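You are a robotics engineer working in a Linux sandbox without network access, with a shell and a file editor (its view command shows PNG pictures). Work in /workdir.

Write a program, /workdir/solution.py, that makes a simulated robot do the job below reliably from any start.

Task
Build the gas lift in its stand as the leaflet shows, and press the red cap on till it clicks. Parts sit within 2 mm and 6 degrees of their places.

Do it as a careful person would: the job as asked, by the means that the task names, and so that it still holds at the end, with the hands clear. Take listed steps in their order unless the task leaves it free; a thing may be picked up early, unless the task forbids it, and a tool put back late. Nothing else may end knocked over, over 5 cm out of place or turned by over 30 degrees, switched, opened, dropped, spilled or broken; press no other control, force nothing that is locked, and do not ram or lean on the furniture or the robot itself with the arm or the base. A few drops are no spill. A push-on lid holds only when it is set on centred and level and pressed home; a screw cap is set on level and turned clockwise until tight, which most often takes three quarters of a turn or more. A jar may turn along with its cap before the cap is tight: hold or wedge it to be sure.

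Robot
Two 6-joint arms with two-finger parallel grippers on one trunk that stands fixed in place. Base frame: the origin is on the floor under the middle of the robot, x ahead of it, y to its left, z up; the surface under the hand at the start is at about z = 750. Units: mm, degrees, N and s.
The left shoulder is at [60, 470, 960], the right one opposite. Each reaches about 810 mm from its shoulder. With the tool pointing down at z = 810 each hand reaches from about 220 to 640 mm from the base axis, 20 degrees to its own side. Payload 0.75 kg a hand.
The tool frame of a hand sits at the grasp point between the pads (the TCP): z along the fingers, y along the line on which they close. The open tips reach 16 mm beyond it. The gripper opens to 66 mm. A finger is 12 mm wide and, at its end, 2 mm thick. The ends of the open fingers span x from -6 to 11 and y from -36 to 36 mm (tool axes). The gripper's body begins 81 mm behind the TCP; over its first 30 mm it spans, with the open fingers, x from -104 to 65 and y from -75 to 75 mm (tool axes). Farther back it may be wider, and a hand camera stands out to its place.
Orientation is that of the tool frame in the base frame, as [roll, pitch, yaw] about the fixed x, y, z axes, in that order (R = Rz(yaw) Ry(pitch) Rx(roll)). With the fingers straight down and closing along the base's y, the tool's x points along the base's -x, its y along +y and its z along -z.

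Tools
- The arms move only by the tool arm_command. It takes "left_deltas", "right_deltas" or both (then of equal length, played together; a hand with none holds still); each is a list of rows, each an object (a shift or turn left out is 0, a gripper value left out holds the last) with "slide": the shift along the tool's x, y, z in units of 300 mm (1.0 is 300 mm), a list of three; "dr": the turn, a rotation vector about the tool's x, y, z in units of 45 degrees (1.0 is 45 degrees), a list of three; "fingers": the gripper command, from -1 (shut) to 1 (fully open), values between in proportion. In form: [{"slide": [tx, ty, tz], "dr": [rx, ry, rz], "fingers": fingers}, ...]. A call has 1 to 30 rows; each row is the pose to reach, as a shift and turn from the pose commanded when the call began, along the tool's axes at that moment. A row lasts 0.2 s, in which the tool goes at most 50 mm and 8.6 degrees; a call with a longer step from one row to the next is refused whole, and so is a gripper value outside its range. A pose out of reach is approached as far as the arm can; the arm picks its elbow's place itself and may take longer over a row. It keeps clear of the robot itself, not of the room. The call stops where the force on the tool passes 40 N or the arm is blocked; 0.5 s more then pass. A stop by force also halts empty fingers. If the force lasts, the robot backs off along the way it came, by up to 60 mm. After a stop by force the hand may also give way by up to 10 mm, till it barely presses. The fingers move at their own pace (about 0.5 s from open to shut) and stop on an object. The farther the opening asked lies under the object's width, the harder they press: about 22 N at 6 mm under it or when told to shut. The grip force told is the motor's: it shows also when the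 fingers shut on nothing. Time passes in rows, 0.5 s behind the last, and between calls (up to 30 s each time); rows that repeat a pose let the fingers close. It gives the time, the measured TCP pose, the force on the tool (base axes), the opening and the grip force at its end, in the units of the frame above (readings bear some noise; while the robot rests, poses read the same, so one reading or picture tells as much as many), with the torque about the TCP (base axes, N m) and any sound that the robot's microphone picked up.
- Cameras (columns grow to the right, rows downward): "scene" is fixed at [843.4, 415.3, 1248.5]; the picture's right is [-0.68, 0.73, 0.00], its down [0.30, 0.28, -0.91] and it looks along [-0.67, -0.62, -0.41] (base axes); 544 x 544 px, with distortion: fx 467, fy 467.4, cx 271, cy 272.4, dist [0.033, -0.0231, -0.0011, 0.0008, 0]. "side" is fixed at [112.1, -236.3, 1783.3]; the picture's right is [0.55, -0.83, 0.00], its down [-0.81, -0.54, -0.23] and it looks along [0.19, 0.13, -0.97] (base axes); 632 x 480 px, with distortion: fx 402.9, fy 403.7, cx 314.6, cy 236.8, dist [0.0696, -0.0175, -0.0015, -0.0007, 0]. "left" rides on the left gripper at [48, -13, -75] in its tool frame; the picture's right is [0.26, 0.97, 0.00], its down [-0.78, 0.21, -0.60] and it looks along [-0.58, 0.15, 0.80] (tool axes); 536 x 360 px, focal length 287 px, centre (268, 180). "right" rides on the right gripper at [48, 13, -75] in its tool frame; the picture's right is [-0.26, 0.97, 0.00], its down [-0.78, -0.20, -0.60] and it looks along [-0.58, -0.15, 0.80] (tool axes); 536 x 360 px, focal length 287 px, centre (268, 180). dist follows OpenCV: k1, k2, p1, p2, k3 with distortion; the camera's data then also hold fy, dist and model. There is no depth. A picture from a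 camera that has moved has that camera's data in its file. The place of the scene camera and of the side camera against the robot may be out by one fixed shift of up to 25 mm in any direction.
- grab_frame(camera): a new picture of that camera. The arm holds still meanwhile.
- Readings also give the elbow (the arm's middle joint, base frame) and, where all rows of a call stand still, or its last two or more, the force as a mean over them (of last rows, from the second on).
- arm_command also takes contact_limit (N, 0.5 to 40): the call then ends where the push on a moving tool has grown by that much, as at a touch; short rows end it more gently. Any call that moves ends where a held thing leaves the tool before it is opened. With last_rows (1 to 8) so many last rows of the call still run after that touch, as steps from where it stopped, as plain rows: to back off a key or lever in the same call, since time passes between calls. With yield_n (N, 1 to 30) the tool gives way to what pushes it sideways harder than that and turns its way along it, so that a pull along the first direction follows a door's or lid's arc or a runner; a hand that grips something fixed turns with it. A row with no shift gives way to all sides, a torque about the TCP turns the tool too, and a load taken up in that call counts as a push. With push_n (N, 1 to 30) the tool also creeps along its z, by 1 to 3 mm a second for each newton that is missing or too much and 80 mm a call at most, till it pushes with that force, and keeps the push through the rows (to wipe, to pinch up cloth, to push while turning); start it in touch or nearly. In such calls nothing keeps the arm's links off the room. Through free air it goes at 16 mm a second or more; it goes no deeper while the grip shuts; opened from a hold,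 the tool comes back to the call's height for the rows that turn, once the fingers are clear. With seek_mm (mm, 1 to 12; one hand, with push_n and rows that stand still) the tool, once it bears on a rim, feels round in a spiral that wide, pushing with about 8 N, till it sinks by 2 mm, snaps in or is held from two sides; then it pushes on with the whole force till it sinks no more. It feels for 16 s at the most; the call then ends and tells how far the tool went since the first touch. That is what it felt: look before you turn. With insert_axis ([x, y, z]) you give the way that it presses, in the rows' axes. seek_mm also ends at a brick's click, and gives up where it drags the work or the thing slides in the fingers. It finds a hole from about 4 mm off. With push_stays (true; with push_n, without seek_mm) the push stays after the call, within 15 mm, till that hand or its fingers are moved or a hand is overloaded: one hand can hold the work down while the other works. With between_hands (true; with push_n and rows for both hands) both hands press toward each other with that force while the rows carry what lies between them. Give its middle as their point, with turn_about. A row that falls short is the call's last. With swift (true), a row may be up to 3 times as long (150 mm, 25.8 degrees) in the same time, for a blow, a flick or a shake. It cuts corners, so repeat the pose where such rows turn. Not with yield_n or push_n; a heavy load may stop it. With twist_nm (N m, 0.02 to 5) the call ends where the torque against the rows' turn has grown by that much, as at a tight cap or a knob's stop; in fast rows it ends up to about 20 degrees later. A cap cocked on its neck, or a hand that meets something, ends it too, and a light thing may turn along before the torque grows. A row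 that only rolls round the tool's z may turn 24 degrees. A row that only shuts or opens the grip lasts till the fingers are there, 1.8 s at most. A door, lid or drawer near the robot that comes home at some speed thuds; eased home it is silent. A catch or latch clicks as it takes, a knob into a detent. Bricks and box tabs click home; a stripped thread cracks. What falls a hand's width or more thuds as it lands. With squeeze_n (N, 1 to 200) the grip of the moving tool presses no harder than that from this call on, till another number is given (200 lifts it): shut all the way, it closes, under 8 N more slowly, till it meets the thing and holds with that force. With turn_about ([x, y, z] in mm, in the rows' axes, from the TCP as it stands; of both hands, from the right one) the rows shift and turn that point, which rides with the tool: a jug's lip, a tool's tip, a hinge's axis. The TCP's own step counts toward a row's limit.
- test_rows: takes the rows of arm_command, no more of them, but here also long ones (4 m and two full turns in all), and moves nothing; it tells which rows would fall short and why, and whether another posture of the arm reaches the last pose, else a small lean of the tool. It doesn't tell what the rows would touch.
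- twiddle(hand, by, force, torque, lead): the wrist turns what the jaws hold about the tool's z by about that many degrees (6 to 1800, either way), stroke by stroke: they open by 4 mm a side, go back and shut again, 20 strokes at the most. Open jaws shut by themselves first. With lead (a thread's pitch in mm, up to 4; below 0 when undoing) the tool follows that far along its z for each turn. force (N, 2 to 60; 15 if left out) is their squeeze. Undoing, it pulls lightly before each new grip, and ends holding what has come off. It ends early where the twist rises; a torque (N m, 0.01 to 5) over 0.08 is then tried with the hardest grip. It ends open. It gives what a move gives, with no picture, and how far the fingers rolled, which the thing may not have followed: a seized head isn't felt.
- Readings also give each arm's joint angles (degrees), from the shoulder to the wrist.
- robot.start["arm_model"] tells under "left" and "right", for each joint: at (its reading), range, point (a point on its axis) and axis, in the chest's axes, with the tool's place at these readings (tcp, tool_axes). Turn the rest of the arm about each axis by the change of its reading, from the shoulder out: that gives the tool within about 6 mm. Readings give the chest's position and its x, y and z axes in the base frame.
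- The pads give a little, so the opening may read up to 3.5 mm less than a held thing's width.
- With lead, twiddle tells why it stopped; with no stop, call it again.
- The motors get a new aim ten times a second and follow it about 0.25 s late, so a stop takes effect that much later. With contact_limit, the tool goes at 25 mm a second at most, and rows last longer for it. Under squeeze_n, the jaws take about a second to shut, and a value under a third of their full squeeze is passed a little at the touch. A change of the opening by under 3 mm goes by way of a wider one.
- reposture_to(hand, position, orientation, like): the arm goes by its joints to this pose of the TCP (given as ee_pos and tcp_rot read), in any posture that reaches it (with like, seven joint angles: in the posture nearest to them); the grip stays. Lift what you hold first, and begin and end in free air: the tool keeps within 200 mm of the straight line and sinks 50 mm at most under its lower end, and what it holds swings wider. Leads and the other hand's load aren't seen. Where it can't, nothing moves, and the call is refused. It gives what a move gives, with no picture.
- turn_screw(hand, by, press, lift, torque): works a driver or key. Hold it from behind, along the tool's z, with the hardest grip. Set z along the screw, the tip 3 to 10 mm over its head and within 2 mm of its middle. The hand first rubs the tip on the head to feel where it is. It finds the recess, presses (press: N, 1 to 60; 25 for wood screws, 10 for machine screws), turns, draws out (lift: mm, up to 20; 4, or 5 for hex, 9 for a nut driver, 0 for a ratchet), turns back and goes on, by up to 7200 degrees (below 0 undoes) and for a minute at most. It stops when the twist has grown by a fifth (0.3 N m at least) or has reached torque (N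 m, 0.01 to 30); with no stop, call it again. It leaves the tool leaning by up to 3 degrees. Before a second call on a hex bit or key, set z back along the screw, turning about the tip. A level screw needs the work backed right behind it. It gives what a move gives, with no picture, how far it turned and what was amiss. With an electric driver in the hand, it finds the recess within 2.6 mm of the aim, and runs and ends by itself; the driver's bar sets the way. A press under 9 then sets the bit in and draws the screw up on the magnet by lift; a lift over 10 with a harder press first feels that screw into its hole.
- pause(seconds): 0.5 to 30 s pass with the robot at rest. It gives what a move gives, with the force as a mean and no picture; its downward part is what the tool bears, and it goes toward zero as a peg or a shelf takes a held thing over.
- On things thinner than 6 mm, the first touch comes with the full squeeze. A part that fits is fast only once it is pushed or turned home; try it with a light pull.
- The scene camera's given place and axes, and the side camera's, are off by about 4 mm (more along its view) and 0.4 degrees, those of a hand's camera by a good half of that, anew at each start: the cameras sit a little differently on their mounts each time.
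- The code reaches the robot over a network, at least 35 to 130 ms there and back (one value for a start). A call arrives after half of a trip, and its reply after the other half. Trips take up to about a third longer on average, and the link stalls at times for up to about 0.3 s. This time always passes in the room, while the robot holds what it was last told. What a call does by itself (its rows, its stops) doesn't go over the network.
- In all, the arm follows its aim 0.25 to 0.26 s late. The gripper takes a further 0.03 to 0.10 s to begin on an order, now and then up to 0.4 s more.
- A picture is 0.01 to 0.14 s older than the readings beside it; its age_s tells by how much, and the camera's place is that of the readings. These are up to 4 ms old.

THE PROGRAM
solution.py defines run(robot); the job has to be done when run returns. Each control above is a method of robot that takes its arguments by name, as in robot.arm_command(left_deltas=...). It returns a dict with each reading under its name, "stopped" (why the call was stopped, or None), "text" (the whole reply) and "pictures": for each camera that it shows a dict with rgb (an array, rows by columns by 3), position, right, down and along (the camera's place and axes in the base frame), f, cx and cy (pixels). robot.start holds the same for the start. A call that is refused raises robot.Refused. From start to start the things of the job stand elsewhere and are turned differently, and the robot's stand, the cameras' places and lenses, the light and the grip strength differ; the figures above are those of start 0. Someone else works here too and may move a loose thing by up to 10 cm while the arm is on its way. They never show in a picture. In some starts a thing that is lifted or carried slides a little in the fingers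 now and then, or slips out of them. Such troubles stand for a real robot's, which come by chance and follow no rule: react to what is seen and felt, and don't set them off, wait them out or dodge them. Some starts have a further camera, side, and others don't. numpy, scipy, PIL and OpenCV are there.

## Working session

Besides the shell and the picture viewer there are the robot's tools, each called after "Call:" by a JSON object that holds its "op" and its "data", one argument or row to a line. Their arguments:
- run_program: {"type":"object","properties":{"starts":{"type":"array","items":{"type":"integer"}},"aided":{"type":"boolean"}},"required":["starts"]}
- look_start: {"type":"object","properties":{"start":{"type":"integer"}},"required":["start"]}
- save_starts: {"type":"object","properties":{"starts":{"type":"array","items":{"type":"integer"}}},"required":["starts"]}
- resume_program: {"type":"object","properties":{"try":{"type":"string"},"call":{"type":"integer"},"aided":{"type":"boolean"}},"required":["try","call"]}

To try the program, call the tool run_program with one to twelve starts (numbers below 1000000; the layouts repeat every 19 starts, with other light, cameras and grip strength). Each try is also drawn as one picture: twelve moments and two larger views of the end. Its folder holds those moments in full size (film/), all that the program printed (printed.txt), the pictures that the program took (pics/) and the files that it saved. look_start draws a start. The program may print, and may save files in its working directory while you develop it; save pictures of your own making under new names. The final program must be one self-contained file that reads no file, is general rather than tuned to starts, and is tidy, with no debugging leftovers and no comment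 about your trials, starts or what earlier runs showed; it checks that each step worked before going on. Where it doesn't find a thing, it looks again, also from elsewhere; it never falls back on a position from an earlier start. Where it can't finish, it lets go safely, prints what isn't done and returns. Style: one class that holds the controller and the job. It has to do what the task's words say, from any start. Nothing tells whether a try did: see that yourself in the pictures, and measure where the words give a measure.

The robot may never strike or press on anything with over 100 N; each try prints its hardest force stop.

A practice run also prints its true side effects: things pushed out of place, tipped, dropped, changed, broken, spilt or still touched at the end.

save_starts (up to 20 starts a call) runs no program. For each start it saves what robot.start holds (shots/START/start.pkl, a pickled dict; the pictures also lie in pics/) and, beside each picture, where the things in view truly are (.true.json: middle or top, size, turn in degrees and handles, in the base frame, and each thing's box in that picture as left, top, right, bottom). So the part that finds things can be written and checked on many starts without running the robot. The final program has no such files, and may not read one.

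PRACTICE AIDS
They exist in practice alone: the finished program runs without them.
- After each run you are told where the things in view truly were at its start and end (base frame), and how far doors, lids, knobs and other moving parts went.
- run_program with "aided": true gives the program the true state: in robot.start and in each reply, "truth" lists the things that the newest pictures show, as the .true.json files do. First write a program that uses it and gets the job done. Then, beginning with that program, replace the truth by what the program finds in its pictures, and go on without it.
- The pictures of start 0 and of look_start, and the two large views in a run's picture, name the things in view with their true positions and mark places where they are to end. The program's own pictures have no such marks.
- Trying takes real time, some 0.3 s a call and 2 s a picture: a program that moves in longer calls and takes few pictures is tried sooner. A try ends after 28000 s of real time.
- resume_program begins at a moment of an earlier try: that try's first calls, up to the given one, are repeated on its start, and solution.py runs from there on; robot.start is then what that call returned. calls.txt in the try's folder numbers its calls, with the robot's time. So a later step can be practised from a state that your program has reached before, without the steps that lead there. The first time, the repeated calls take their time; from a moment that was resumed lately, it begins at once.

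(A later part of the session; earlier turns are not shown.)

Call:
{"op": "run_program", "data": {
  "starts": [250,252,258,264,248,249,259,260],
  "aided": true
}}

```text
start 250: the program ran to its end; ended at 987 s after 506 calls; force stops 0; side effects: none; picture: runs/036_start250/film.png
truly, at the start (base frame, mm): gas lift stand middle [448.0, 207.0, 771.0], turned 111.0 degrees; gas cylinder middle [507.0, -10.0, 851.0], turned -92.0 degrees; rubber buffer middle [477.0, 50.0, 764.0], turned 79.0 degrees; bearing washer middle [420.0, -61.0, 771.0], turned -92.0 degrees; ball cage middle [417.0, -126.0, 772.0], turned -92.0 degrees; bearing washer middle [414.0, -191.0, 771.0], turned -92.0 degrees; outer tube middle [417.0, -339.0, 774.0], turned 179.0 degrees; retaining cap middle [391.0, 73.0, 759.0], turned -155.0 degrees; gas lift parts board middle [463.0, -98.0, 766.0], turned -92.0 degrees
truly, at the end (base frame, mm): gas lift stand middle [448.0, 207.0, 771.0], turned 111.0 degrees; gas cylinder middle [447.0, 207.0, 855.0], turned -44.0 degrees; rubber buffer middle [447.0, 207.0, 884.0], turned 90.0 degrees; bearing washer middle [448.0, 207.0, 917.0], turned -150.0 degrees; ball cage middle [448.0, 207.0, 921.0], turned -134.0 degrees; bearing washer middle [448.0, 207.0, 924.0], turned -138.0 degrees; outer tube middle [447.0, 207.0, 867.0], turned -157.0 degrees; retaining cap middle [447.0, 207.0, 940.0], turned -144.0 degrees; screw middle [636.0, 324.0, 821.0], turned -90.0 degrees
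truly, parts that move: tension knob turns from 0 (shut) to 2160 (open) degrees: 720 at the start, 720 to 720 on the way, 720 at the end; rocking housing turns from 0 (shut) to 12 (open) degrees: -0 at the start, -0 to -0 on the way, -0 at the end; height lever turns from 0 (shut) to 10 (open) degrees: -0 at the start, -0 to -0 on the way, -0 at the end; gas lift column slides from 0 (shut) to 100 (open) mm: 100 at the start, 100 to 100 on the way, 100 at the end
Trouble: the outer tube is the other way round.
The gas lift is built and its cap has clicked.

start 252: the program ran to its end; ended at 1129 s after 576 calls; force stops 0; side effects: none; picture: runs/036_start252/film.png
truly, at the start (base frame, mm): gas lift stand middle [363.0, 167.0, 771.0], turned 56.0 degrees; gas cylinder middle [456.0, 3.0, 851.0], turned -90.0 degrees; rubber buffer middle [323.0, -139.0, 758.0], turned 66.0 degrees; bearing washer middle [371.0, -52.0, 771.0], turned -90.0 degrees; ball cage middle [372.0, -117.0, 772.0], turned -90.0 degrees; bearing washer middle [372.0, -182.0, 771.0], turned -90.0 degrees; outer tube middle [482.0, -335.0, 775.0], turned 2.0 degrees; retaining cap middle [351.0, -285.0, 759.0], turned -92.0 degrees; gas lift parts board middle [417.0, -87.0, 766.0], turned -90.0 degrees; gas lift leaflet middle [720.0, 90.0, 963.0], turned -90.0 degrees
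truly, at the end (base frame, mm): gas lift stand middle [363.0, 167.0, 771.0], turned 56.0 degrees; gas cylinder middle [362.0, 167.0, 855.0], turned -104.0 degrees; rubber buffer middle [362.0, 166.0, 884.0], turned 128.0 degrees; bearing washer middle [363.0, 167.0, 917.0], turned 2.0 degrees; ball cage middle [363.0, 167.0, 921.0], turned 2.0 degrees; bearing washer middle [363.0, 167.0, 924.0], turned 10.0 degrees; outer tube middle [362.0, 166.0, 867.0], turned 64.0 degrees; retaining cap middle [362.0, 167.0, 940.0], turned -37.0 degrees; screw middle [586.0, 324.0, 821.0], turned -90.0 degrees
truly, parts that move: tension knob turns from 0 (shut) to 2160 (open) degrees: 720 at the start, 720 to 720 on the way, 720 at the end; gas lift column slides from 0 (shut) to 100 (open) mm: 100 at the start, 100 to 100 on the way, 100 at the end; rocking housing turns from 0 (shut) to 12 (open) degrees: -0 at the start, -0 to -0 on the way, -0 at the end; height lever turns from 0 (shut) to 10 (open) degrees: -0 at the start, -0 to -0 on the way, -0 at the end
Trouble: the right arm can't reach far enough.
Trouble: the outer tube is the other way round.
Trouble: the outer tube slipped out of the fingers.
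The gas lift is built and its cap has clicked.

start 258: the program ran to its end; ended at 930 s after 476 calls; force stops 0; side effects: none; picture: runs/036_start258/film.png
truly, at the start (base frame, mm): gas lift stand middle [425.0, 225.0, 771.0], turned -82.0 degrees; gas cylinder middle [425.0, -13.0, 851.0], turned -90.0 degrees; rubber buffer middle [373.0, -3.0, 770.0], turned 18.0 degrees; bearing washer middle [340.0, -68.0, 771.0], turned -90.0 degrees; ball cage middle [340.0, -133.0, 772.0], turned -90.0 degrees; bearing washer middle [340.0, -198.0, 771.0], turned -90.0 degrees; outer tube middle [514.0, -303.0, 775.0], turned 34.0 degrees; retaining cap middle [336.0, 72.0, 759.0], turned 54.0 degrees; screw middle [586.0, 324.0, 821.0], turned -90.0 degrees; gas lift parts board middle [385.0, -103.0, 766.0], turned -90.0 degrees; gas lift leaflet middle [720.0, 90.0, 963.0], turned -90.0 degrees
truly, at the end (base frame, mm): gas lift stand middle [425.0, 225.0, 771.0], turned -82.0 degrees; gas cylinder middle [425.0, 225.0, 855.0], turned -45.0 degrees; rubber buffer middle [424.0, 225.0, 884.0], turned 75.0 degrees; bearing washer middle [425.0, 225.0, 917.0], turned 33.0 degrees; ball cage middle [425.0, 225.0, 921.0], turned 15.0 degrees; bearing washer middle [425.0, 225.0, 924.0], turned 27.0 degrees; outer tube middle [424.0, 225.0, 867.0], turned 54.0 degrees; retaining cap middle [425.0, 225.0, 940.0], turned 73.0 degrees; screw middle [586.0, 324.0, 821.0], turned -90.0 degrees
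truly, parts that move: tension knob turns from 0 (shut) to 2160 (open) degrees: 720 at the start, 720 to 720 on the way, 720 at the end; gas lift column slides from 0 (shut) to 100 (open) mm: 100 at the start, 100 to 100 on the way, 100 at the end; rocking housing turns from 0 (shut) to 12 (open) degrees: -0 at the start, -0 to -0 on the way, -0 at the end; height lever turns from 0 (shut) to 10 (open) degrees: -0 at the start, -0 to -0 on the way, -0 at the end
Trouble: the outer tube is the other way round.
The gas lift is built and its cap has clicked.

start 264: the program ran to its end; ended at 1195 s after 648 calls; force stops 12, the hardest at 52 N; side effects: none; picture: runs/036_start264/film.png
truly, at the start (base frame, mm): gas lift stand middle [340.0, 268.0, 771.0], turned 159.0 degrees; gas cylinder middle [461.0, -3.0, 851.0], turned -93.0 degrees; rubber buffer middle [302.0, -52.0, 758.0], turned 92.0 degrees; bearing washer middle [373.0, -53.0, 771.0], turned -93.0 degrees; ball cage middle [369.0, -118.0, 772.0], turned -93.0 degrees; bearing washer middle [366.0, -183.0, 771.0], turned -93.0 degrees; outer tube middle [458.0, -337.0, 775.0], turned 32.0 degrees; retaining cap middle [457.0, 60.0, 761.0], turned -5.0 degrees; gas lift parts board middle [416.0, -91.0, 766.0], turned -93.0 degrees; screw middle [586.0, 324.0, 821.0], turned -90.0 degrees; gas lift leaflet middle [720.0, 90.0, 963.0], turned -90.0 degrees; flat screwdriver middle [768.0, -142.0, 764.0], turned 6.0 degrees
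truly, at the end (base frame, mm): gas lift stand middle [340.0, 268.0, 771.0], turned 159.0 degrees; gas cylinder middle [340.0, 268.0, 855.0], turned -40.0 degrees; rubber buffer middle [340.0, 268.0, 884.0], turned -163.0 degrees; bearing washer middle [339.0, 268.0, 917.0], turned 16.0 degrees; ball cage middle [340.0, 268.0, 921.0], turned -150.0 degrees; bearing washer middle [340.0, 268.0, 924.0], turned 26.0 degrees; outer tube middle [340.0, 267.0, 867.0], turned -13.0 degrees; retaining cap middle [340.0, 268.0, 940.0], turned -57.0 degrees; screw middle [586.0, 324.0, 821.0], turned -90.0 degrees
truly, parts that move: tension knob turns from 0 (shut) to 2160 (open) degrees: 720 at the start, 720 to 720 on the way, 720 at the end; gas lift column slides from 0 (shut) to 100 (open) mm: 100 at the start, 100 to 100 on the way, 100 at the end; rocking housing turns from 0 (shut) to 12 (open) degrees: -0 at the start, -0 to -0 on the way, -0 at the end; height lever turns from 0 (shut) to 10 (open) degrees: -0 at the start, -0 to -0 on the way, -0 at the end
Trouble: the outer tube is the other way round.
Trouble: the outer tube won't go on.
Trouble: neither hand can deal with the outer tube.
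Trouble: the outer tube isn't where it was.
Trouble: the red cap is the other way round.
The gas lift is built and its cap has clicked.

start 248: the program ran to its end; ended at 837 s after 466 calls; force stops 0; side effects: none; picture: runs/036_start248/film.png
truly, at the start (base frame, mm): gas lift stand middle [431.0, 173.0, 771.0], turned 84.0 degrees; gas cylinder middle [440.0, -50.0, 851.0], turned -90.0 degrees; rubber buffer middle [319.0, 117.0, 758.0], turned -134.0 degrees; bearing washer middle [355.0, -105.0, 771.0], turned -90.0 degrees; ball cage middle [355.0, -170.0, 772.0], turned -90.0 degrees; bearing washer middle [355.0, -235.0, 771.0], turned -90.0 degrees; outer tube middle [356.0, -333.0, 813.0], turned 31.0 degrees; retaining cap middle [303.0, -16.0, 759.0], turned 43.0 degrees; screw middle [586.0, 274.0, 821.0], turned -90.0 degrees; gas lift parts board middle [400.0, -140.0, 766.0], turned -90.0 degrees; gas lift leaflet middle [720.0, 40.0, 963.0], turned -90.0 degrees
truly, at the end (base frame, mm): gas lift stand middle [431.0, 173.0, 771.0], turned 84.0 degrees; gas cylinder middle [431.0, 173.0, 855.0], turned -41.0 degrees; rubber buffer middle [431.0, 173.0, 884.0], turned -167.0 degrees; bearing washer middle [431.0, 173.0, 917.0], turned -130.0 degrees; ball cage middle [431.0, 173.0, 921.0], turned -123.0 degrees; bearing washer middle [431.0, 173.0, 924.0], turned -123.0 degrees; outer tube middle [430.0, 173.0, 867.0], turned 69.0 degrees; retaining cap middle [431.0, 173.0, 940.0], turned 57.0 degrees; screw middle [586.0, 274.0, 821.0], turned -90.0 degrees
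truly, parts that move: gas lift column slides from 0 (shut) to 100 (open) mm: 100 at the start, 100 to 100 on the way, 100 at the end; tension knob turns from 0 (shut) to 2160 (open) degrees: 720 at the start, 720 to 720 on the way, 720 at the end; rocking housing turns from 0 (shut) to 12 (open) degrees: -0 at the start, -0 to -0 on the way, -0 at the end
The gas lift is built and its cap has clicked.

start 249: the program ran to its end; ended at 742 s after 408 calls; force stops 0; side effects: none; picture: runs/036_start249/film.png
truly, at the start (base frame, mm): gas lift stand middle [298.0, 247.0, 771.0], turned 36.0 degrees; gas cylinder middle [384.0, 74.0, 851.0], turned -95.0 degrees; rubber buffer middle [367.0, -41.0, 770.0], turned 46.0 degrees; bearing washer middle [295.0, 27.0, 771.0], turned -95.0 degrees; ball cage middle [289.0, -38.0, 772.0], turned -95.0 degrees; bearing washer middle [283.0, -103.0, 771.0], turned -95.0 degrees; outer tube middle [383.0, -130.0, 825.0], turned -104.0 degrees; retaining cap middle [379.0, -220.0, 759.0], turned -147.0 degrees; gas lift parts board middle [337.0, -12.0, 766.0], turned -95.0 degrees; screw middle [536.0, 374.0, 821.0], turned -90.0 degrees; gas lift leaflet middle [670.0, 140.0, 963.0], turned -90.0 degrees; screw middle [663.0, 367.0, 821.0], turned -90.0 degrees; chair seat middle [728.0, 182.0, 790.0], turned -90.0 degrees
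truly, at the end (base frame, mm): gas lift stand middle [298.0, 247.0, 771.0], turned 36.0 degrees; gas cylinder middle [298.0, 247.0, 855.0], turned -82.0 degrees; rubber buffer middle [297.0, 247.0, 884.0], turned -5.0 degrees; bearing washer middle [298.0, 247.0, 917.0], turned -69.0 degrees; ball cage middle [298.0, 247.0, 921.0], turned -129.0 degrees; bearing washer middle [298.0, 247.0, 924.0], turned -153.0 degrees; outer tube middle [297.0, 247.0, 867.0], turned -106.0 degrees; retaining cap middle [298.0, 247.0, 940.0], turned -109.0 degrees; screw middle [536.0, 374.0, 821.0], turned -90.0 degrees
truly, parts that move: tension knob turns from 0 (shut) to 2160 (open) degrees: 720 at the start, 720 to 720 on the way, 720 at the end; rocking housing turns from 0 (shut) to 12 (open) degrees: -0 at the start, -0 to -0 on the way, -0 at the end; height lever turns from 0 (shut) to 10 (open) degrees: -0 at the start, -0 to -0 on the way, -0 at the end; gas lift column slides from 0 (shut) to 100 (open) mm: 100 at the start, 100 to 100 on the way, 100 at the end
The gas lift is built and its cap has clicked.

start 259: the program ran to its end; ended at 843 s after 455 calls; force stops 0; side effects: none; picture: runs/036_start259/film.png
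truly, at the start (base frame, mm): gas lift stand middle [441.0, 235.0, 771.0], turned -134.0 degrees; gas cylinder middle [490.0, 50.0, 851.0], turned -90.0 degrees; rubber buffer middle [344.0, -33.0, 758.0], turned -61.0 degrees; bearing washer middle [405.0, -5.0, 771.0], turned -90.0 degrees; ball cage middle [405.0, -70.0, 772.0], turned -90.0 degrees; bearing washer middle [405.0, -135.0, 771.0], turned -90.0 degrees; outer tube middle [484.0, -231.0, 813.0], turned -142.0 degrees; retaining cap middle [354.0, -131.0, 759.0], turned -43.0 degrees; gas lift parts board middle [450.0, -40.0, 766.0], turned -90.0 degrees; screw middle [636.0, 374.0, 821.0], turned -90.0 degrees; gas lift leaflet middle [770.0, 140.0, 963.0], turned -90.0 degrees
truly, at the end (base frame, mm): gas lift stand middle [441.0, 235.0, 771.0], turned -134.0 degrees; gas cylinder middle [441.0, 235.0, 855.0], turned -59.0 degrees; rubber buffer middle [440.0, 235.0, 884.0], turned 27.0 degrees; bearing washer middle [441.0, 235.0, 917.0], turned -122.0 degrees; ball cage middle [441.0, 235.0, 921.0], turned -150.0 degrees; bearing washer middle [441.0, 235.0, 924.0], turned -120.0 degrees; outer tube middle [441.0, 234.0, 867.0], turned -91.0 degrees; retaining cap middle [441.0, 235.0, 940.0], turned -55.0 degrees; screw middle [636.0, 374.0, 821.0], turned -90.0 degrees
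truly, parts that move: tension knob turns from 0 (shut) to 2160 (open) degrees: 720 at the start, 720 to 720 on the way, 720 at the end; rocking housing turns from 0 (shut) to 12 (open) degrees: -0 at the start, -0 to -0 on the way, -0 at the end; gas lift column slides from 0 (shut) to 100 (open) mm: 100 at the start, 100 to 100 on the way, 100 at the end; height lever turns from 0 (shut) to 10 (open) degrees: -0 at the start, -0 to -0 on the way, -0 at the end
The gas lift is built and its cap has clicked.

start 260: the program ran to its end; ended at 624 s after 362 calls; force stops 0; side effects: none; picture: runs/036_start260/film.png
truly, at the start (base frame, mm): gas lift stand middle [363.0, -4.0, 771.0], turned 174.0 degrees; gas cylinder middle [376.0, -137.0, 851.0], turned -89.0 degrees; rubber buffer middle [251.0, -17.0, 758.0], turned 134.0 degrees; bearing washer middle [292.0, -193.0, 771.0], turned -89.0 degrees; ball cage middle [293.0, -258.0, 772.0], turned -89.0 degrees; bearing washer middle [294.0, -323.0, 771.0], turned -89.0 degrees; outer tube middle [393.0, -192.0, 825.0], turned 178.0 degrees; retaining cap middle [408.0, -259.0, 771.0], turned -7.0 degrees; gas lift parts board middle [337.0, -228.0, 766.0], turned -89.0 degrees; tension knob middle [664.0, -489.0, 846.0], turned to 720.0 degrees (shut 0.0, open 2160.0); screw middle [536.0, 174.0, 821.0], turned -90.0 degrees; flat screwdriver middle [718.0, -292.0, 764.0], turned 6.0 degrees; gas lift column middle [746.0, -484.0, 1078.0], slid to 100.0 (shut 0.0, open 100.0); gas lift leaflet middle [670.0, -60.0, 963.0], turned -90.0 degrees; rocking housing middle [719.0, -485.0, 809.0], turned to -0.0 degrees (shut 0.0, open 12.0)
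truly, at the end (base frame, mm): gas lift stand middle [363.0, -4.0, 771.0], turned 174.0 degrees; gas cylinder middle [364.0, -4.0, 855.0], turned -101.0 degrees; rubber buffer middle [364.0, -4.0, 884.0], turned 23.0 degrees; bearing washer middle [363.0, -5.0, 917.0], turned -28.0 degrees; ball cage middle [363.0, -5.0, 921.0], turned -34.0 degrees; bearing washer middle [363.0, -5.0, 924.0], turned 176.0 degrees; outer tube middle [364.0, -4.0, 867.0], turned 168.0 degrees; retaining cap middle [364.0, -4.0, 941.0], turned 66.0 degrees; screw middle [536.0, 174.0, 821.0], turned -90.0 degrees; gas lift leaflet middle [670.0, -60.0, 963.0], turned -90.0 degrees; gas lift parts board middle [337.0, -228.0, 766.0], turned -89.0 degrees; screw middle [663.0, 167.0, 821.0], turned -90.0 degrees; chair seat middle [728.0, -18.0, 790.0], turned -90.0 degrees; cross-head screwdriver middle [566.0, 350.0, 764.0], turned -95.0 degrees
truly, parts that move: tension knob turns from 0 (shut) to 2160 (open) degrees: 720 at the start, 720 to 720 on the way, 720 at the end; gas lift column slides from 0 (shut) to 100 (open) mm: 100 at the start, 100 to 100 on the way, 100 at the end; rocking housing turns from 0 (shut) to 12 (open) degrees: -0 at the start, -0 to -0 on the way, -0 at the end
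Trouble: the red cap is the other way round.
Trouble: neither hand gets at the red cap.
Trouble: neither hand gets at the red cap.
Trouble: neither hand gets at the red cap.
Trouble: neither hand gets at the red cap.
Trouble: neither hand gets at the red cap.
Trouble: neither hand gets at the red cap.
Trouble: neither hand gets at the red cap.
Trouble: neither hand gets at the red cap.
n
    try: main(rec)
         ~~~~^^^^^
  File "solution.py", line 1774, in main
    g.advance=adv; go(g)
                   ~~^^^
  File "solution.py", line 1767, in go
    g.stand_back=sb; g.pick=pk; g.build(); P('END',[p.name for p in g.undone()],'cpu %.0f'%time.process_time())
                                ~~~~~~~^^
  File "solution.py", line 1664, in build
    self.stand_back()
    ~~~~~~~~~~~~~~~^^
  File "solution.py", line 1764, in sb
    if n[0]>MAXT[0]: raise SystemError('too many troubles')
                     ^^^^^^^^^^^^^^^^^^^^^^^^^^^^^^^^^^^^^^
SystemError: too many troubles
```

```bash
cd /workdir; grep -n "other way" runs/036_start260/out.txt | head; grep -n "def confirm" -A75 src/d_parts.py; grep -n "def right_way_round" -A50 src/d_parts.py
```

```text
75:#346 p78 confirm TROUBLE the red cap is the other way round [0.79 0.79]
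200:    def confirm(self, part, view):
201-        """Correct a resting part's place by a close view, or note that it or a tall part has gone."""
202-        for other in self.parts:
203-            if other.height > 100 and other is not part and other.carrier in ("table", "board"):
204-                solids = self.solids(without=[other.name])
205-                merit, shown = self.match(other, [view], self.pose_of(other)[None], 2, solids)
206-                if shown[0] > 0.3 and merit[0] < 0.25 * shown[0]:
207-                    self.lose(other)
208-                    raise Trouble(f"the {other.name} isn't where it was")
209-        lean = 0.01 if tilt_of(part.local) < 3 else 1.5
210-        shifted = self.best_guess(part, [view], lambda x, y: shift(x, y) @ self.pose_of(part),
211-                                  np.column_stack(grid(range(-6, 7, 2), range(-6, 7, 2))), (0.6, 0.6), 2)
212-        pose, shifted = (self.fit_outline(part, [view], guess, (2, 2, 0.15, lean, lean, 2))
213-                         for guess in (self.pose_of(part), shifted))
214-        if self.likeness(part, [view], shifted) > max(self.likeness(part, [view], pose) + 0.12, 0.45):
215-            pose = shifted
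216-        likeness = self.likeness(part, [view], pose)
217-        if likeness < 0.25:
218-            self.lose(part)
219-            part.misfits += 1
220-            raise Trouble(f"the {part.name} isn't where it was")
221-        if part.height < 30 and not part.fitted and likeness < 0.52 - 0.07 * part.misfits:
222-            part.misfits += 1
223-            self.withdraw(view.hand, 60)
224-            self.look_closer(part)
225-            raise Trouble(f"the {part.name} doesn't lie as it seemed to")
226-        self.note(part, self.right_way_round(part, [view], pose, 0.05) if part.kind in ("tube", "cap") else pose)
227-        if tilt_of(inv(pose) @ self.pose_of(part)) > 90:
228-            raise Trouble(f"the {part.name} is the other way round")
229-        ripple = self.ripple(part, view, pose)
230-        if part.kind == "cage" and ripple < 0.025 or part.kind == "washer" and ripple > 0.07:
231-            for other in self.parts:
232-                if other.height < 10 and other.kind != part.kind and not other.fitted and part.swaps < 2:
233-                    part.swaps += 1
234-                    part.carrier, part.local, other.carrier, other.local = (
235-                        other.carrier, other.local, part.carrier, part.local)
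236-                    raise Trouble(f"what was taken for the {part.name} is the {other.name}")
237-
238-    def check_grip(self, part):
239-        """See how a part sits in the fingers now: much as it did, or slid and swung."""
240-        view, size = self.look(part.carrier), max(part.height, 40)
241-        down = -self.way_out(view.tool)
242-
243-        def place(across, lower, swing):
244-            slide = np.stack([across, lower], -1) @ (np.cross(view.tool[:3, 1], down), down)
245-            return at(slide) @ view.tool @ shift(z=12) @ turn("y", swing) @ shift(z=-12) @ part.local
246-
247-        guesses = grid(np.arange(-12, 13, 3), np.arange(-12, 0.45 * size, 3), np.arange(-90, 91, 400 / size))
248-        slid = self.best_guess(part, [view], place, np.column_stack(guesses), (0.6, 0.6, 120 / size), 1 + size / 50)
249-        same, slid = (self.fit_outline(part, [view], pose, (2, 0.7, 2, 1.5, 3, 1.5), view.tool)
250-                      for pose in (place(0, 0, 0), slid))
251-        gain = self.likeness(part, [view], slid) - self.likeness(part, [view], same)
252-        needed = (0.14 if part.height < 10 else 0.06) + tilt_of(inv(same) @ slid) / 800
253-        ends = carried(inv(view.tool) @ slid, np.array([[0, 0, 0], [0, 0, part.height]]))
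254-        part.local = inv(view.tool) @ (slid if gain > needed and ends[:, 2].min() < FINGERTIP[2] + 1 else same)
255-        return view
256-
155:    def right_way_round(self, part, views, pose, trust=0.0):
156-        """The pose or its reverse, told by the rod or the end that looks hollow; in doubt, upright or as trusted."""
157-        both = np.array([pose, pose @ shift(z=sum(part.steps[0][1:])) @ turn("x", 180)])
158-        if part.kind == "cylinder":
159-            return both[self.match(part, views, both, 2)[0].argmax() if tilt_of(pose) > 45 else 0]
160-        hollow = np.array([trust, 0]) if trust else 0.03 * both[:, 2, 2]
161-        if part.kind in ("tube", "cap"):
162-            ring, mouth = turn("z", np.arange(0, 360, 20))[:, :3, 0], part.bores[-1][0]
163-            solids = self.solids(held=True, without=[part.name])
164-            for view, end in itertools.product(views, range(2)):
165-                eye = (inv(both[end]) @ view.camera)[:3, 3]
166-                rings = [carried(both[end], radius * ring) for radius in (3, mouth / 1.5, 0.83 * part.radius)]
167-                if eye[2] < -0.2 * norm(eye) and self.in_sight(view, rings[0], solids).all():
168-                    core, inner, outer = (np.log(np.percentile(view.rgb[self.cells(view, self.pixels(
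169-                        view, carried(inv(view.camera), points)))].sum(1), 30) + 9) for points in rings)
170-                    wide, narrow = np.clip((outer - inner, inner - core - 0.15), 0, 0.3)
171-                    hollow[end] += (wide - narrow - 0.12) * -eye[2] / norm(eye)
172-        return both[hollow.argmax()]
173-
174-    def ripple(self, part, view, pose):
175-        """How clearly a flat part's top face shows the ring of balls that marks the cage; nan if unseen."""
176-        angle, radius = grid(np.arange(96) * np.pi / 48, BALL_CIRCLE + np.array([-1.2, 0, 1.2]))
177-        ring = carried(pose, np.column_stack(
178-            [radius * np.cos(angle), radius * np.sin(angle), 0 * angle + part.steps[0][2]]))
179-        seen = self.in_sight(view, ring, self.solids(held=True, without=[part.name]))
180-        shade = np.log(view.rgb[self.cells(view, self.pixels(view, carried(inv(view.camera), ring)))].sum(1) + 9)
181-        sectors = shade.reshape(BALLS, -1, 3)[seen.reshape(BALLS, -1).all(1)]
182-        if len(sectors) < 4 or np.median(sectors) > np.log(765):
183-            return np.nan
184-        return np.median(sectors - sectors.mean(1, keepdims=True), 0).std()
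185-
186-    def look_closer(self, part):
187-        """Picture a part from three sides to be sure that it is there, and how it lies."""
188-        pose, middle, views = self.pose_of(part), self.middle_of(part), []
189-        for bearing in np.degrees(np.arctan2(pose[1, 2], pose[0, 2])) + (0, 180, 90):
190-            side = turn("z", bearing)[:3, 0] + (0, 0, 0.5)
191-            views.append(self.look_at(self.hand_for(middle), middle, 130 + 0.7 * part.height, side))
192-        if any(views):
193-            part.carrier = None
194-            self.search(part, [view for view in views if view], middle, max(20, 0.7 * part.height))
195-
196-    def hand_for(self, point):
197-        """The empty hand that is nearest to a point."""
198-        return max((hand for hand in HANDS if not self.held(hand)), key=lambda hand: SIDE[hand] * point[1])
199-
200-    def confirm(self, part, view):
201-        """Correct a resting part's place by a close view, or note that it or a tall part has gone."""
202-        for other in self.parts:
203-            if other.height > 100 and other is not part and other.carrier in ("table", "board"):
204-                solids = self.solids(without=[other.name])
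205-                merit, shown = self.match(other, [view], self.pose_of(other)[None], 2, solids)
```

```bash
cd /workdir; cat src/f_job.py
```

```text
    # ---------------------------------------------------------------- the job

    def survey(self):
        """Look over the table with the empty hands, and find whatever isn't known."""
        hands = [hand for hand in HANDS if not self.held(hand)]
        self.views = []
        for hand in hands:
            self.park(hand)
            for x, y in ((300, 320), (450, 250), (290, 150), (440, 60), (330, -40), (400, -130)):
                self.look_at(hand, (x, y * SIDE[hand], TABLE), 370)
            if hand not in self.mounted:
                self.calibrate_mount([view for view in self.views if view.hand == hand])
        overview = list(self.views)
        lost = [name for name in LANDMARKS
                if sum((name in view.anchors) - (name in view.doubts) for view in overview) < (name not in self.found)]
        if lost:
            self.find_landmarks(lost)
            for hand, name in itertools.product(hands[::-1], lost * 2):
                self.look_at(hand, self.landmark(name)[:3, 3], 320)
            for view in overview:
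                self.calibrate(view)
            for name in lost:
                if sum(name in view.anchors for view in self.views) < 3:
                    self.found.discard(name)
                    raise Trouble(f"the {name} can't be made out")
        if self.bench is None:
            self.bench = at(self.landmark("board")[:3, 3])
            self.find_chair()
        self.find_parts()

    def find_chair(self):
        """Find the front of the chair seat behind the board by the foot of the white leaflet on it."""
        fronts, middle = self.bench[0, 3] + np.arange(85, 150), self.bench[1, 3]
        foot = shift(fronts[:, None] + LEAFLET_SETBACK, middle + np.arange(10, 350, 10), SEAT_TOP)[..., :3, 3]
        contrast = np.zeros(foot.shape[:2])
        for view in self.views:
            paper, cloth = (self.cells(view, self.pixels(view, carried(inv(view.camera), foot + step)))
                            for step in ((2, 0, 3), (-3, 0, 0)))
            shade = np.log(view.rgb.sum(2) + 30)
            contrast += (shade[paper] - shade[cloth]) * view.free[paper] * view.free[cloth]
        self.chair = shift(fronts[contrast.sum(1).argmax()], middle, SEAT_TOP)

    def find_parts(self):
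        """Look for the missing parts in the latest views: in their holders, and then all over."""
        views = list(self.views)
        for part in self.parts:
            for pose in (self.landmark("board") @ holder for holder in self.holders(part)):
                if not part.carrier and self.likeness(part, views, pose) > 0.23 + 0.1 * part.misfits:
                    self.note(part, pose)
        decoys = {part.name: [] for part in self.parts}
        for within in (200, 200, 600, 600):
            missing = sorted((part for part in self.parts if not part.carrier), key=lambda part: -part.height)
            for part in missing:
                area = (self.bench[:3, 3], within + 130) if part.last_place is None else (part.last_place, within)
                self.search(part, views, *area, decoys[part.name])
            for part in missing:
                if part.carrier and (tilt_of(part.local) > 3 or part.kind not in ("tube", "buffer")):
                    decoys[part.name].append(self.middle_of(part))
                    self.look_closer(part)

    def find_landmarks(self, names):
        """Find the board or the stand anew in the latest views, and fit the arms' models to them."""
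        self.found -= set(names)
        for name in names:
            self.loosen(name, 30)
            self.state[STATE[name]] = self.spot_landmark(name, self.views)
        self.found |= set(names)
        prior = self.covariance
        for reach in (60 if self.bench is None else 25, 12):
            self.covariance = prior
            for view in self.views:
                self.place_view(view)
            self.update_filter(self.sightings(self.views, names), reach)

    def make_room(self, part):
        """Where no grasp fits: look closer and open less wide, then by turns move the tube and the part itself."""
        tube, low = self.parts[5], self.middle_of(part)[2] < PLATE + 45
        crowded = (part is not tube and not tube.fitted
                   and norm((self.middle_of(tube) - self.middle_of(part))[:2]) < 80 + 0.3 * part.height)
        part.hemmed += 1
        part.opening, part.hold = 2 * part.radius + TIGHT_ROOM, (part.hold[0], min(part.hold[1], 5))
        if crowded and part.hemmed % 2 == 0:
            self.pick(tube, *self.plan(tube, to_seat=False)[:2])
            self.put_down(tube, to_seat=False)
        elif low and part.hemmed > 1:
            self.coax(part)
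        else:
            self.look_closer(part)

    def pick(self, part, hand, grasp):
        """Close the fingers on a part, guided by close views, and take it up."""
        way = self.way_out(self.pose_of(part) @ grasp)
        self.park(HANDS[hand == "left"])
        self.travel(hand, self.reach(hand, at(self.headroom(part) * way) @ self.pose_of(part) @ grasp)[0], part.opening)
        hover = 15 if 10 < part.height < 30 else 6  # no fingertip may brush a part that is easily tipped
        for height, tolerance in ((30, 2.5), (hover, 1.3)):
            self.confirm(part, self.look(hand))
            if not self.settle(hand, at(height * way) @ self.pose_of(part) @ grasp, tolerance):
                self.lose(part)
                raise self.bumped(f"something is in the way at the {part.name}")
        if self.sink(hand, self.pose_of(part) @ grasp, hover, -8 if self.lies_flat(part) else 0) is not None:
            self.ease(hand)
        self.stay(hand, 0, 6, squeeze_n=part.squeeze)
        self.loosen(part.carrier, 2)
        if not self.grips(hand, part):
            self.stay(hand, part.opening)
            self.lose(part)
            part.misfits += 1
            raise Trouble(f"the fingers didn't get hold of the {part.name}")
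        self.lift(part, hand)

    def grips(self, hand, part):
        """Whether the fingers are as far apart as the part is wide."""
        return abs(self.opening(hand) + 1.3 - 2 * part.radius) < min(1.7 + 0.5 * part.misfits, 3.5)

    def lift(self, part, hand):
        """Raise a gripped part clear of its place; put it back if the fingers lose their hold on its body."""
        middle, height = self.middle_of(part), 50 + part.height * (tilt_of(part.local) > 45)
        part.origin = SimpleNamespace(pose=self.pose_of(part), tool=self.aim(hand), above=self.wanted[hand], setbacks=0)
        self.note(part, part.origin.pose, hand)
        part.local[1, 3] = 0
        for _ in range(2):
            self.withdraw(hand, height - (self.middle_of(part) - middle)[2])
            part.origin.above = self.wanted[hand]
            if not self.grips(hand, part):
                self.put_back(part)
                raise Trouble(f"the {part.name} slid through the fingers")
            self.check_grip(part)
            if (self.middle_of(part) - middle)[2] > height - 18:
                break

    def put_back(self, part):
        """Return a part that sits badly in the fingers to where it was taken up."""
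        hand, origin = part.carrier, part.origin
        if np.any(self.wanted[hand] != origin.above):
            self.travel(hand, origin.above)
        self.steer(hand, at(-6 * self.way_out(origin.tool)) @ self.aim(hand), 3)
        self.sink(hand, origin.tool, norm((self.aim(hand) - origin.tool)[:3, 3]), 0)
        self.let_go(part, origin.pose, 0)

    def bring(self, part, berth):
        """Carry a held part over a berth; gives its turn about the berth's axis."""
        hand, spins = part.carrier, turn("z", np.arange(0, 360, 5))
        height = berth.entry + 25
        tools = self.pose_of(berth) @ spins @ inv(part.local)
        joints = self.reach(hand, shift(z=height) @ tools)[0]
        costs = self.awkwardness(hand, part, shift(z=berth.drop + 3) @ tools, height - berth.drop - 12)
        costs += norm(joints - self.joints[hand], axis=1) / 500
        if np.isinf(costs.min()):
            raise Trouble(f"the {part.name} sits too crooked in the fingers")
        self.park(HANDS[hand == "left"])
        self.travel(hand, joints[costs.argmin()])
        return spins[costs.argmin()]

    def lower(self, part, berth):
        """Lower a held part into a berth, feeling for the way in wherever it is held up."""
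        hand, spin = part.carrier, self.bring(part, berth)
        height = berth.entry + 8
        for attempt, offset in enumerate(((0, 0), *FEELING)):
            if berth.carrier in self.check_grip(part).doubts and attempt < 2 and part.doubts < 2:
                part.doubts += 1
                self.found.discard(berth.carrier)
                raise Trouble(f"the {berth.carrier} isn't where it was")
            tool = self.pose_of(berth) @ spin @ inv(part.local)
            tool = at(turn("z", np.degrees(np.arctan2(tool[1, 0], tool[0, 0])))[:3, :2] @ offset) @ tool
            if not self.settle(hand, shift(z=height) @ tool, 1.1 if attempt and berth.entry else 3):
                height += 8
            elif attempt:
                held_up = self.sink(hand, tool, height, berth.drop or -12)
                self.loosen(berth.carrier, 1)
                if held_up is None and not berth.drop:
                    self.found.discard(berth.carrier)
                    raise Trouble(f"there is nothing under the {part.name}")
                if self.is_home(part, berth, held_up, attempt):
                    return
                height = berth.entry + 8 if held_up is None or berth.entry < 20 else held_up + 8
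            else:
                continue
            self.steer(hand, shift(z=height + 3) @ tool)
        raise Trouble(f"the {part.name} won't go on")

    def is_home(self, part, berth, held_up, attempt):
        """Whether a lowered part has gone all the way, rather than stopped or tipped in the fingers."""
        leeway = 10 if not berth.entry else 4.5 if berth.final else 1.4 + 0.15 * attempt
        if held_up is not None and held_up > berth.drop + leeway:
            return False
        if not berth.entry or part.height > 100:
            return True
        before = part.local
        self.check_grip(part)
        change = inv(before) @ part.local
        return tilt_of(change) < 12 and change[2, 3] < 0.4 * (berth.entry - berth.drop)

    def let_go(self, part, pose, entry):
        """Open as wide as there is room for, so that nothing clings to a finger, and draw away."""
        hand = part.carrier
        self.ease(hand)
        openings = np.linspace(part.opening, OPEN, 4)
        room = np.array([self.clearance(hand, self.joints[hand], self.solids(), width) for width in openings])
        self.note(part, pose)
        for opening in (openings[0], openings[room > min(room[0] - 1, 4)].max()):
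            self.stay(hand, opening)
        self.withdraw(hand, max(entry + 25, self.headroom(part)))

    def put_down(self, part, to_seat=True):
        """Leave a held part in its next berth, and give that berth."""
        berth = self.plan(part, to_seat)[2]
        self.lower(part, berth)
        self.let_go(part, self.pose_of(berth), berth.entry)
        return berth

    def is_seated(self, part):
        """See from two sides whether a part sits on the stand where it belongs."""
        berth = self.seat_of(part)
        point = self.pose_of(berth)[:3, 3] + (0, 0, 0.7 * part.height)
        hand = self.hand_for(point)
        views = [self.look_at(hand, point, 135 + 0.7 * part.height, (x, SIDE[hand], 0.5)) for x in (-1.5, 0.5)]
        views, seat = [view for view in views if view], self.pose_of(berth)
        if not views:
            raise Trouble("the stand can't be looked at")
        pose = self.fit_outline(part, views, seat, (1, 1, 2, 1, 1, 1))
        needed = 0.48 if part.kind == "buffer" else 0.3  # the bare cylinder's rim is half of the buffer's outline
        if self.likeness(part, views, pose) < needed or norm((pose - seat)[:3, 3]) > 5:
            return False
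        # The discs of the bearing have one outline: the stack's height and the balls tell them apart.
        high = pose[2, 3] > seat[2, 3] - 1.4
        balls = any(self.ripple(part, view, pose) > 0.022 for view in views)
        return {"cage": high or balls, "washer": high and not balls}.get(part.kind, True)

    def check_seat(self, part):
        """Count a part as fitted if it is seen on its seat, and else as lost."""
        self.note(part, self.pose_of(self.seat_of(part)))
        part.fitted = self.is_seated(part)
        if not part.fitted:
            part.carrier = None
            raise Trouble(f"the {part.name} isn't on its seat")

    def advance(self, part):
        """Take a part one stage on: to its seat, or to a rest on the way there."""
        if len(self.found) < 2 or not all(other.carrier for other in self.parts if other is part or other.height > 100):
            self.survey()
        for other in self.parts:
            if other is not part and other.carrier in HANDS:
                self.put_down(other, to_seat=False)
        if not part.carrier:
            return self.check_seat(part)
        if part.carrier in HANDS:
            self.check_grip(part)
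            part.origin.setbacks += 1
            if part.origin.setbacks > 1:
                return self.put_back(part)
        else:
            try:
                hand, grasp, _ = self.plan(part)
            except Trouble:
                self.make_room(part)
                raise
            self.pick(part, hand, grasp)
        self.clicked = False
        if self.put_down(part).final:
            self.check_seat(part)

    def touch(self, part, points, gap=0):
        """Set the fingertips on the first of a part's points that a hand gets at; gives that hand and point."""
        def spot(height):
            return shift(z=height) @ at(carried(self.pose_of(part), points)[first])

        pitch, spin = grid(np.arange(-40, 41, 10), np.arange(0, 360, 10))
        holds = turn("z", spin) @ turn("y", 180 + pitch) @ shift(np.clip(0.3 * pitch, -4, 4)) @ at(-FINGERTIP)
        for first in range(len(points)):
            costs = np.array([self.awkwardness(hand, part, spot(0) @ holds, 45, 24) for hand in HANDS])
            if np.isfinite(costs.min()):
                break
        else:
            raise Trouble(f"neither hand gets at the {part.name}")
        hand, hold = HANDS[costs.min(1).argmin()], holds[costs.min(0).argmin()]
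        self.park(HANDS[hand == "left"])
        self.travel(hand, self.reach(hand, spot(40) @ hold)[0], 24)
        for height, opening, tolerance in ((12, 24, 3), (8, gap, 1.1)):
            self.confirm(part, self.look(hand))
            self.stay(hand, opening)
            if not self.settle(hand, spot(height) @ hold, tolerance) and opening > gap:
                raise Trouble(f"something is in the way at the {part.name}")
        if self.sink(hand, spot(0) @ hold, 8, -12) is None:
            self.lose(part)
            raise Trouble(f"the fingers missed the {part.name}")
        return hand, first

    def coax(self, part):
        """Roll a lying part under the fingertips, or drag a low one, toward the side that has most room."""
        pose, middle = self.pose_of(part), self.middle_of(part)
        lies, angle = abs(tilt_of(pose) - 90) < 20, np.radians(np.arange(-35, 46, 10))[:, None]
        ways = np.cross(pose[:3, 2], [(0, 0, 1), (0, 0, -1)]) if lies else turn("z", np.arange(0, 360, 30))[:, :3, 0]
        way = ways[distance_to(self.solids(without=[part.name, "table"]), middle + 30 * ways).argmax()]
        points = tips = middle + (0, 0, part.height / 2) + np.arange(0, 25, 2.5)[:, None] * way
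        if lies:
            points = middle + part.radius * (np.sin(angle) * way + np.cos(angle) * (0, 0, 1))
            tips = points + part.radius * angle * way
        gap = 0 if lies else part.radius + 1  # shut tips would wedge in a bore
        hand, first = self.touch(part, carried(inv(pose), points[:5]), gap)
        self.ease(hand)
        path = self.reach(hand, at(tips[first:first + 8] - tips[first]) @ self.aim(hand))[0]
        self.follow(hand, path.repeat(2, 0), push=5)
        self.lose(part)
        self.ease(hand)
        self.steer(hand, shift(z=8) @ self.aim(hand), 1.5)

    def press_cap(self, cap):
        """Press on the cap, harder and harder till it clicks."""
        hand, _ = self.touch(cap, np.array([[0, 0, cap.height + 4]]))
        start = self.tool(hand)
        for push in range(4, 48, 4):
            if self.clicked or self.follow(hand, [self.wanted[hand]], push=push):
                break
            if norm((self.tool(hand) - start)[:3, 3]) > 9:
                raise Trouble("the fingers slid off the cap")
        if not self.clicked:
            raise Trouble("the cap didn't click")
        self.withdraw(hand, 60)
        self.check_seat(cap)

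    def stand_back(self):
        for hand in HANDS:
            with contextlib.suppress(Trouble, self.robot.Refused):
                self.withdraw(hand, max(TABLE + 240 - self.tool(hand)[2, 3], 0))

    def leave(self):
        """Set down whatever is held, and take both hands away."""
        for hand in HANDS:
            with contextlib.suppress(Trouble, self.robot.Refused):
                if self.held(hand):
                    self.put_down(self.held(hand), to_seat=False)
            with contextlib.suppress(Trouble, self.robot.Refused):
                if self.held(hand):
                    self.sink(hand, self.aim(hand), 0, TABLE - self.aim(hand)[2, 3])
                    self.let_go(self.held(hand), self.pose_of(self.held(hand)), 0)
        for hand in HANDS:
            with contextlib.suppress(Trouble, self.robot.Refused):
                self.park(hand)

    def undone(self):
        """The parts that aren't on the stand yet, or the cap while it hasn't clicked."""
        return [part for part in self.parts if not part.fitted or part.kind == "cap" and not self.clicked]

    def build(self):
        """Fit the parts in the leaflet's order, beginning a step anew where it goes wrong."""
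        self.stand_back()
        while self.undone() and self.undone()[0].attempts < ATTEMPTS:
            part = self.undone()[0]
            part.attempts += 1
            try:
                (self.press_cap if part.fitted and part.carrier else self.advance)(part)
            except (Trouble, self.robot.Refused) as trouble:
                print(f"Trouble: {trouble}.")
                self.stand_back()
        self.leave()
        for part in self.undone():
            print(f"Not done: the {part.name} {'has not clicked' if part.fitted else 'is not fitted'}.")
        if not self.undone():
            print("The gas lift is built and its cap has clicked.")


def run(robot):
    GasLiftBuilder(robot).build()
```

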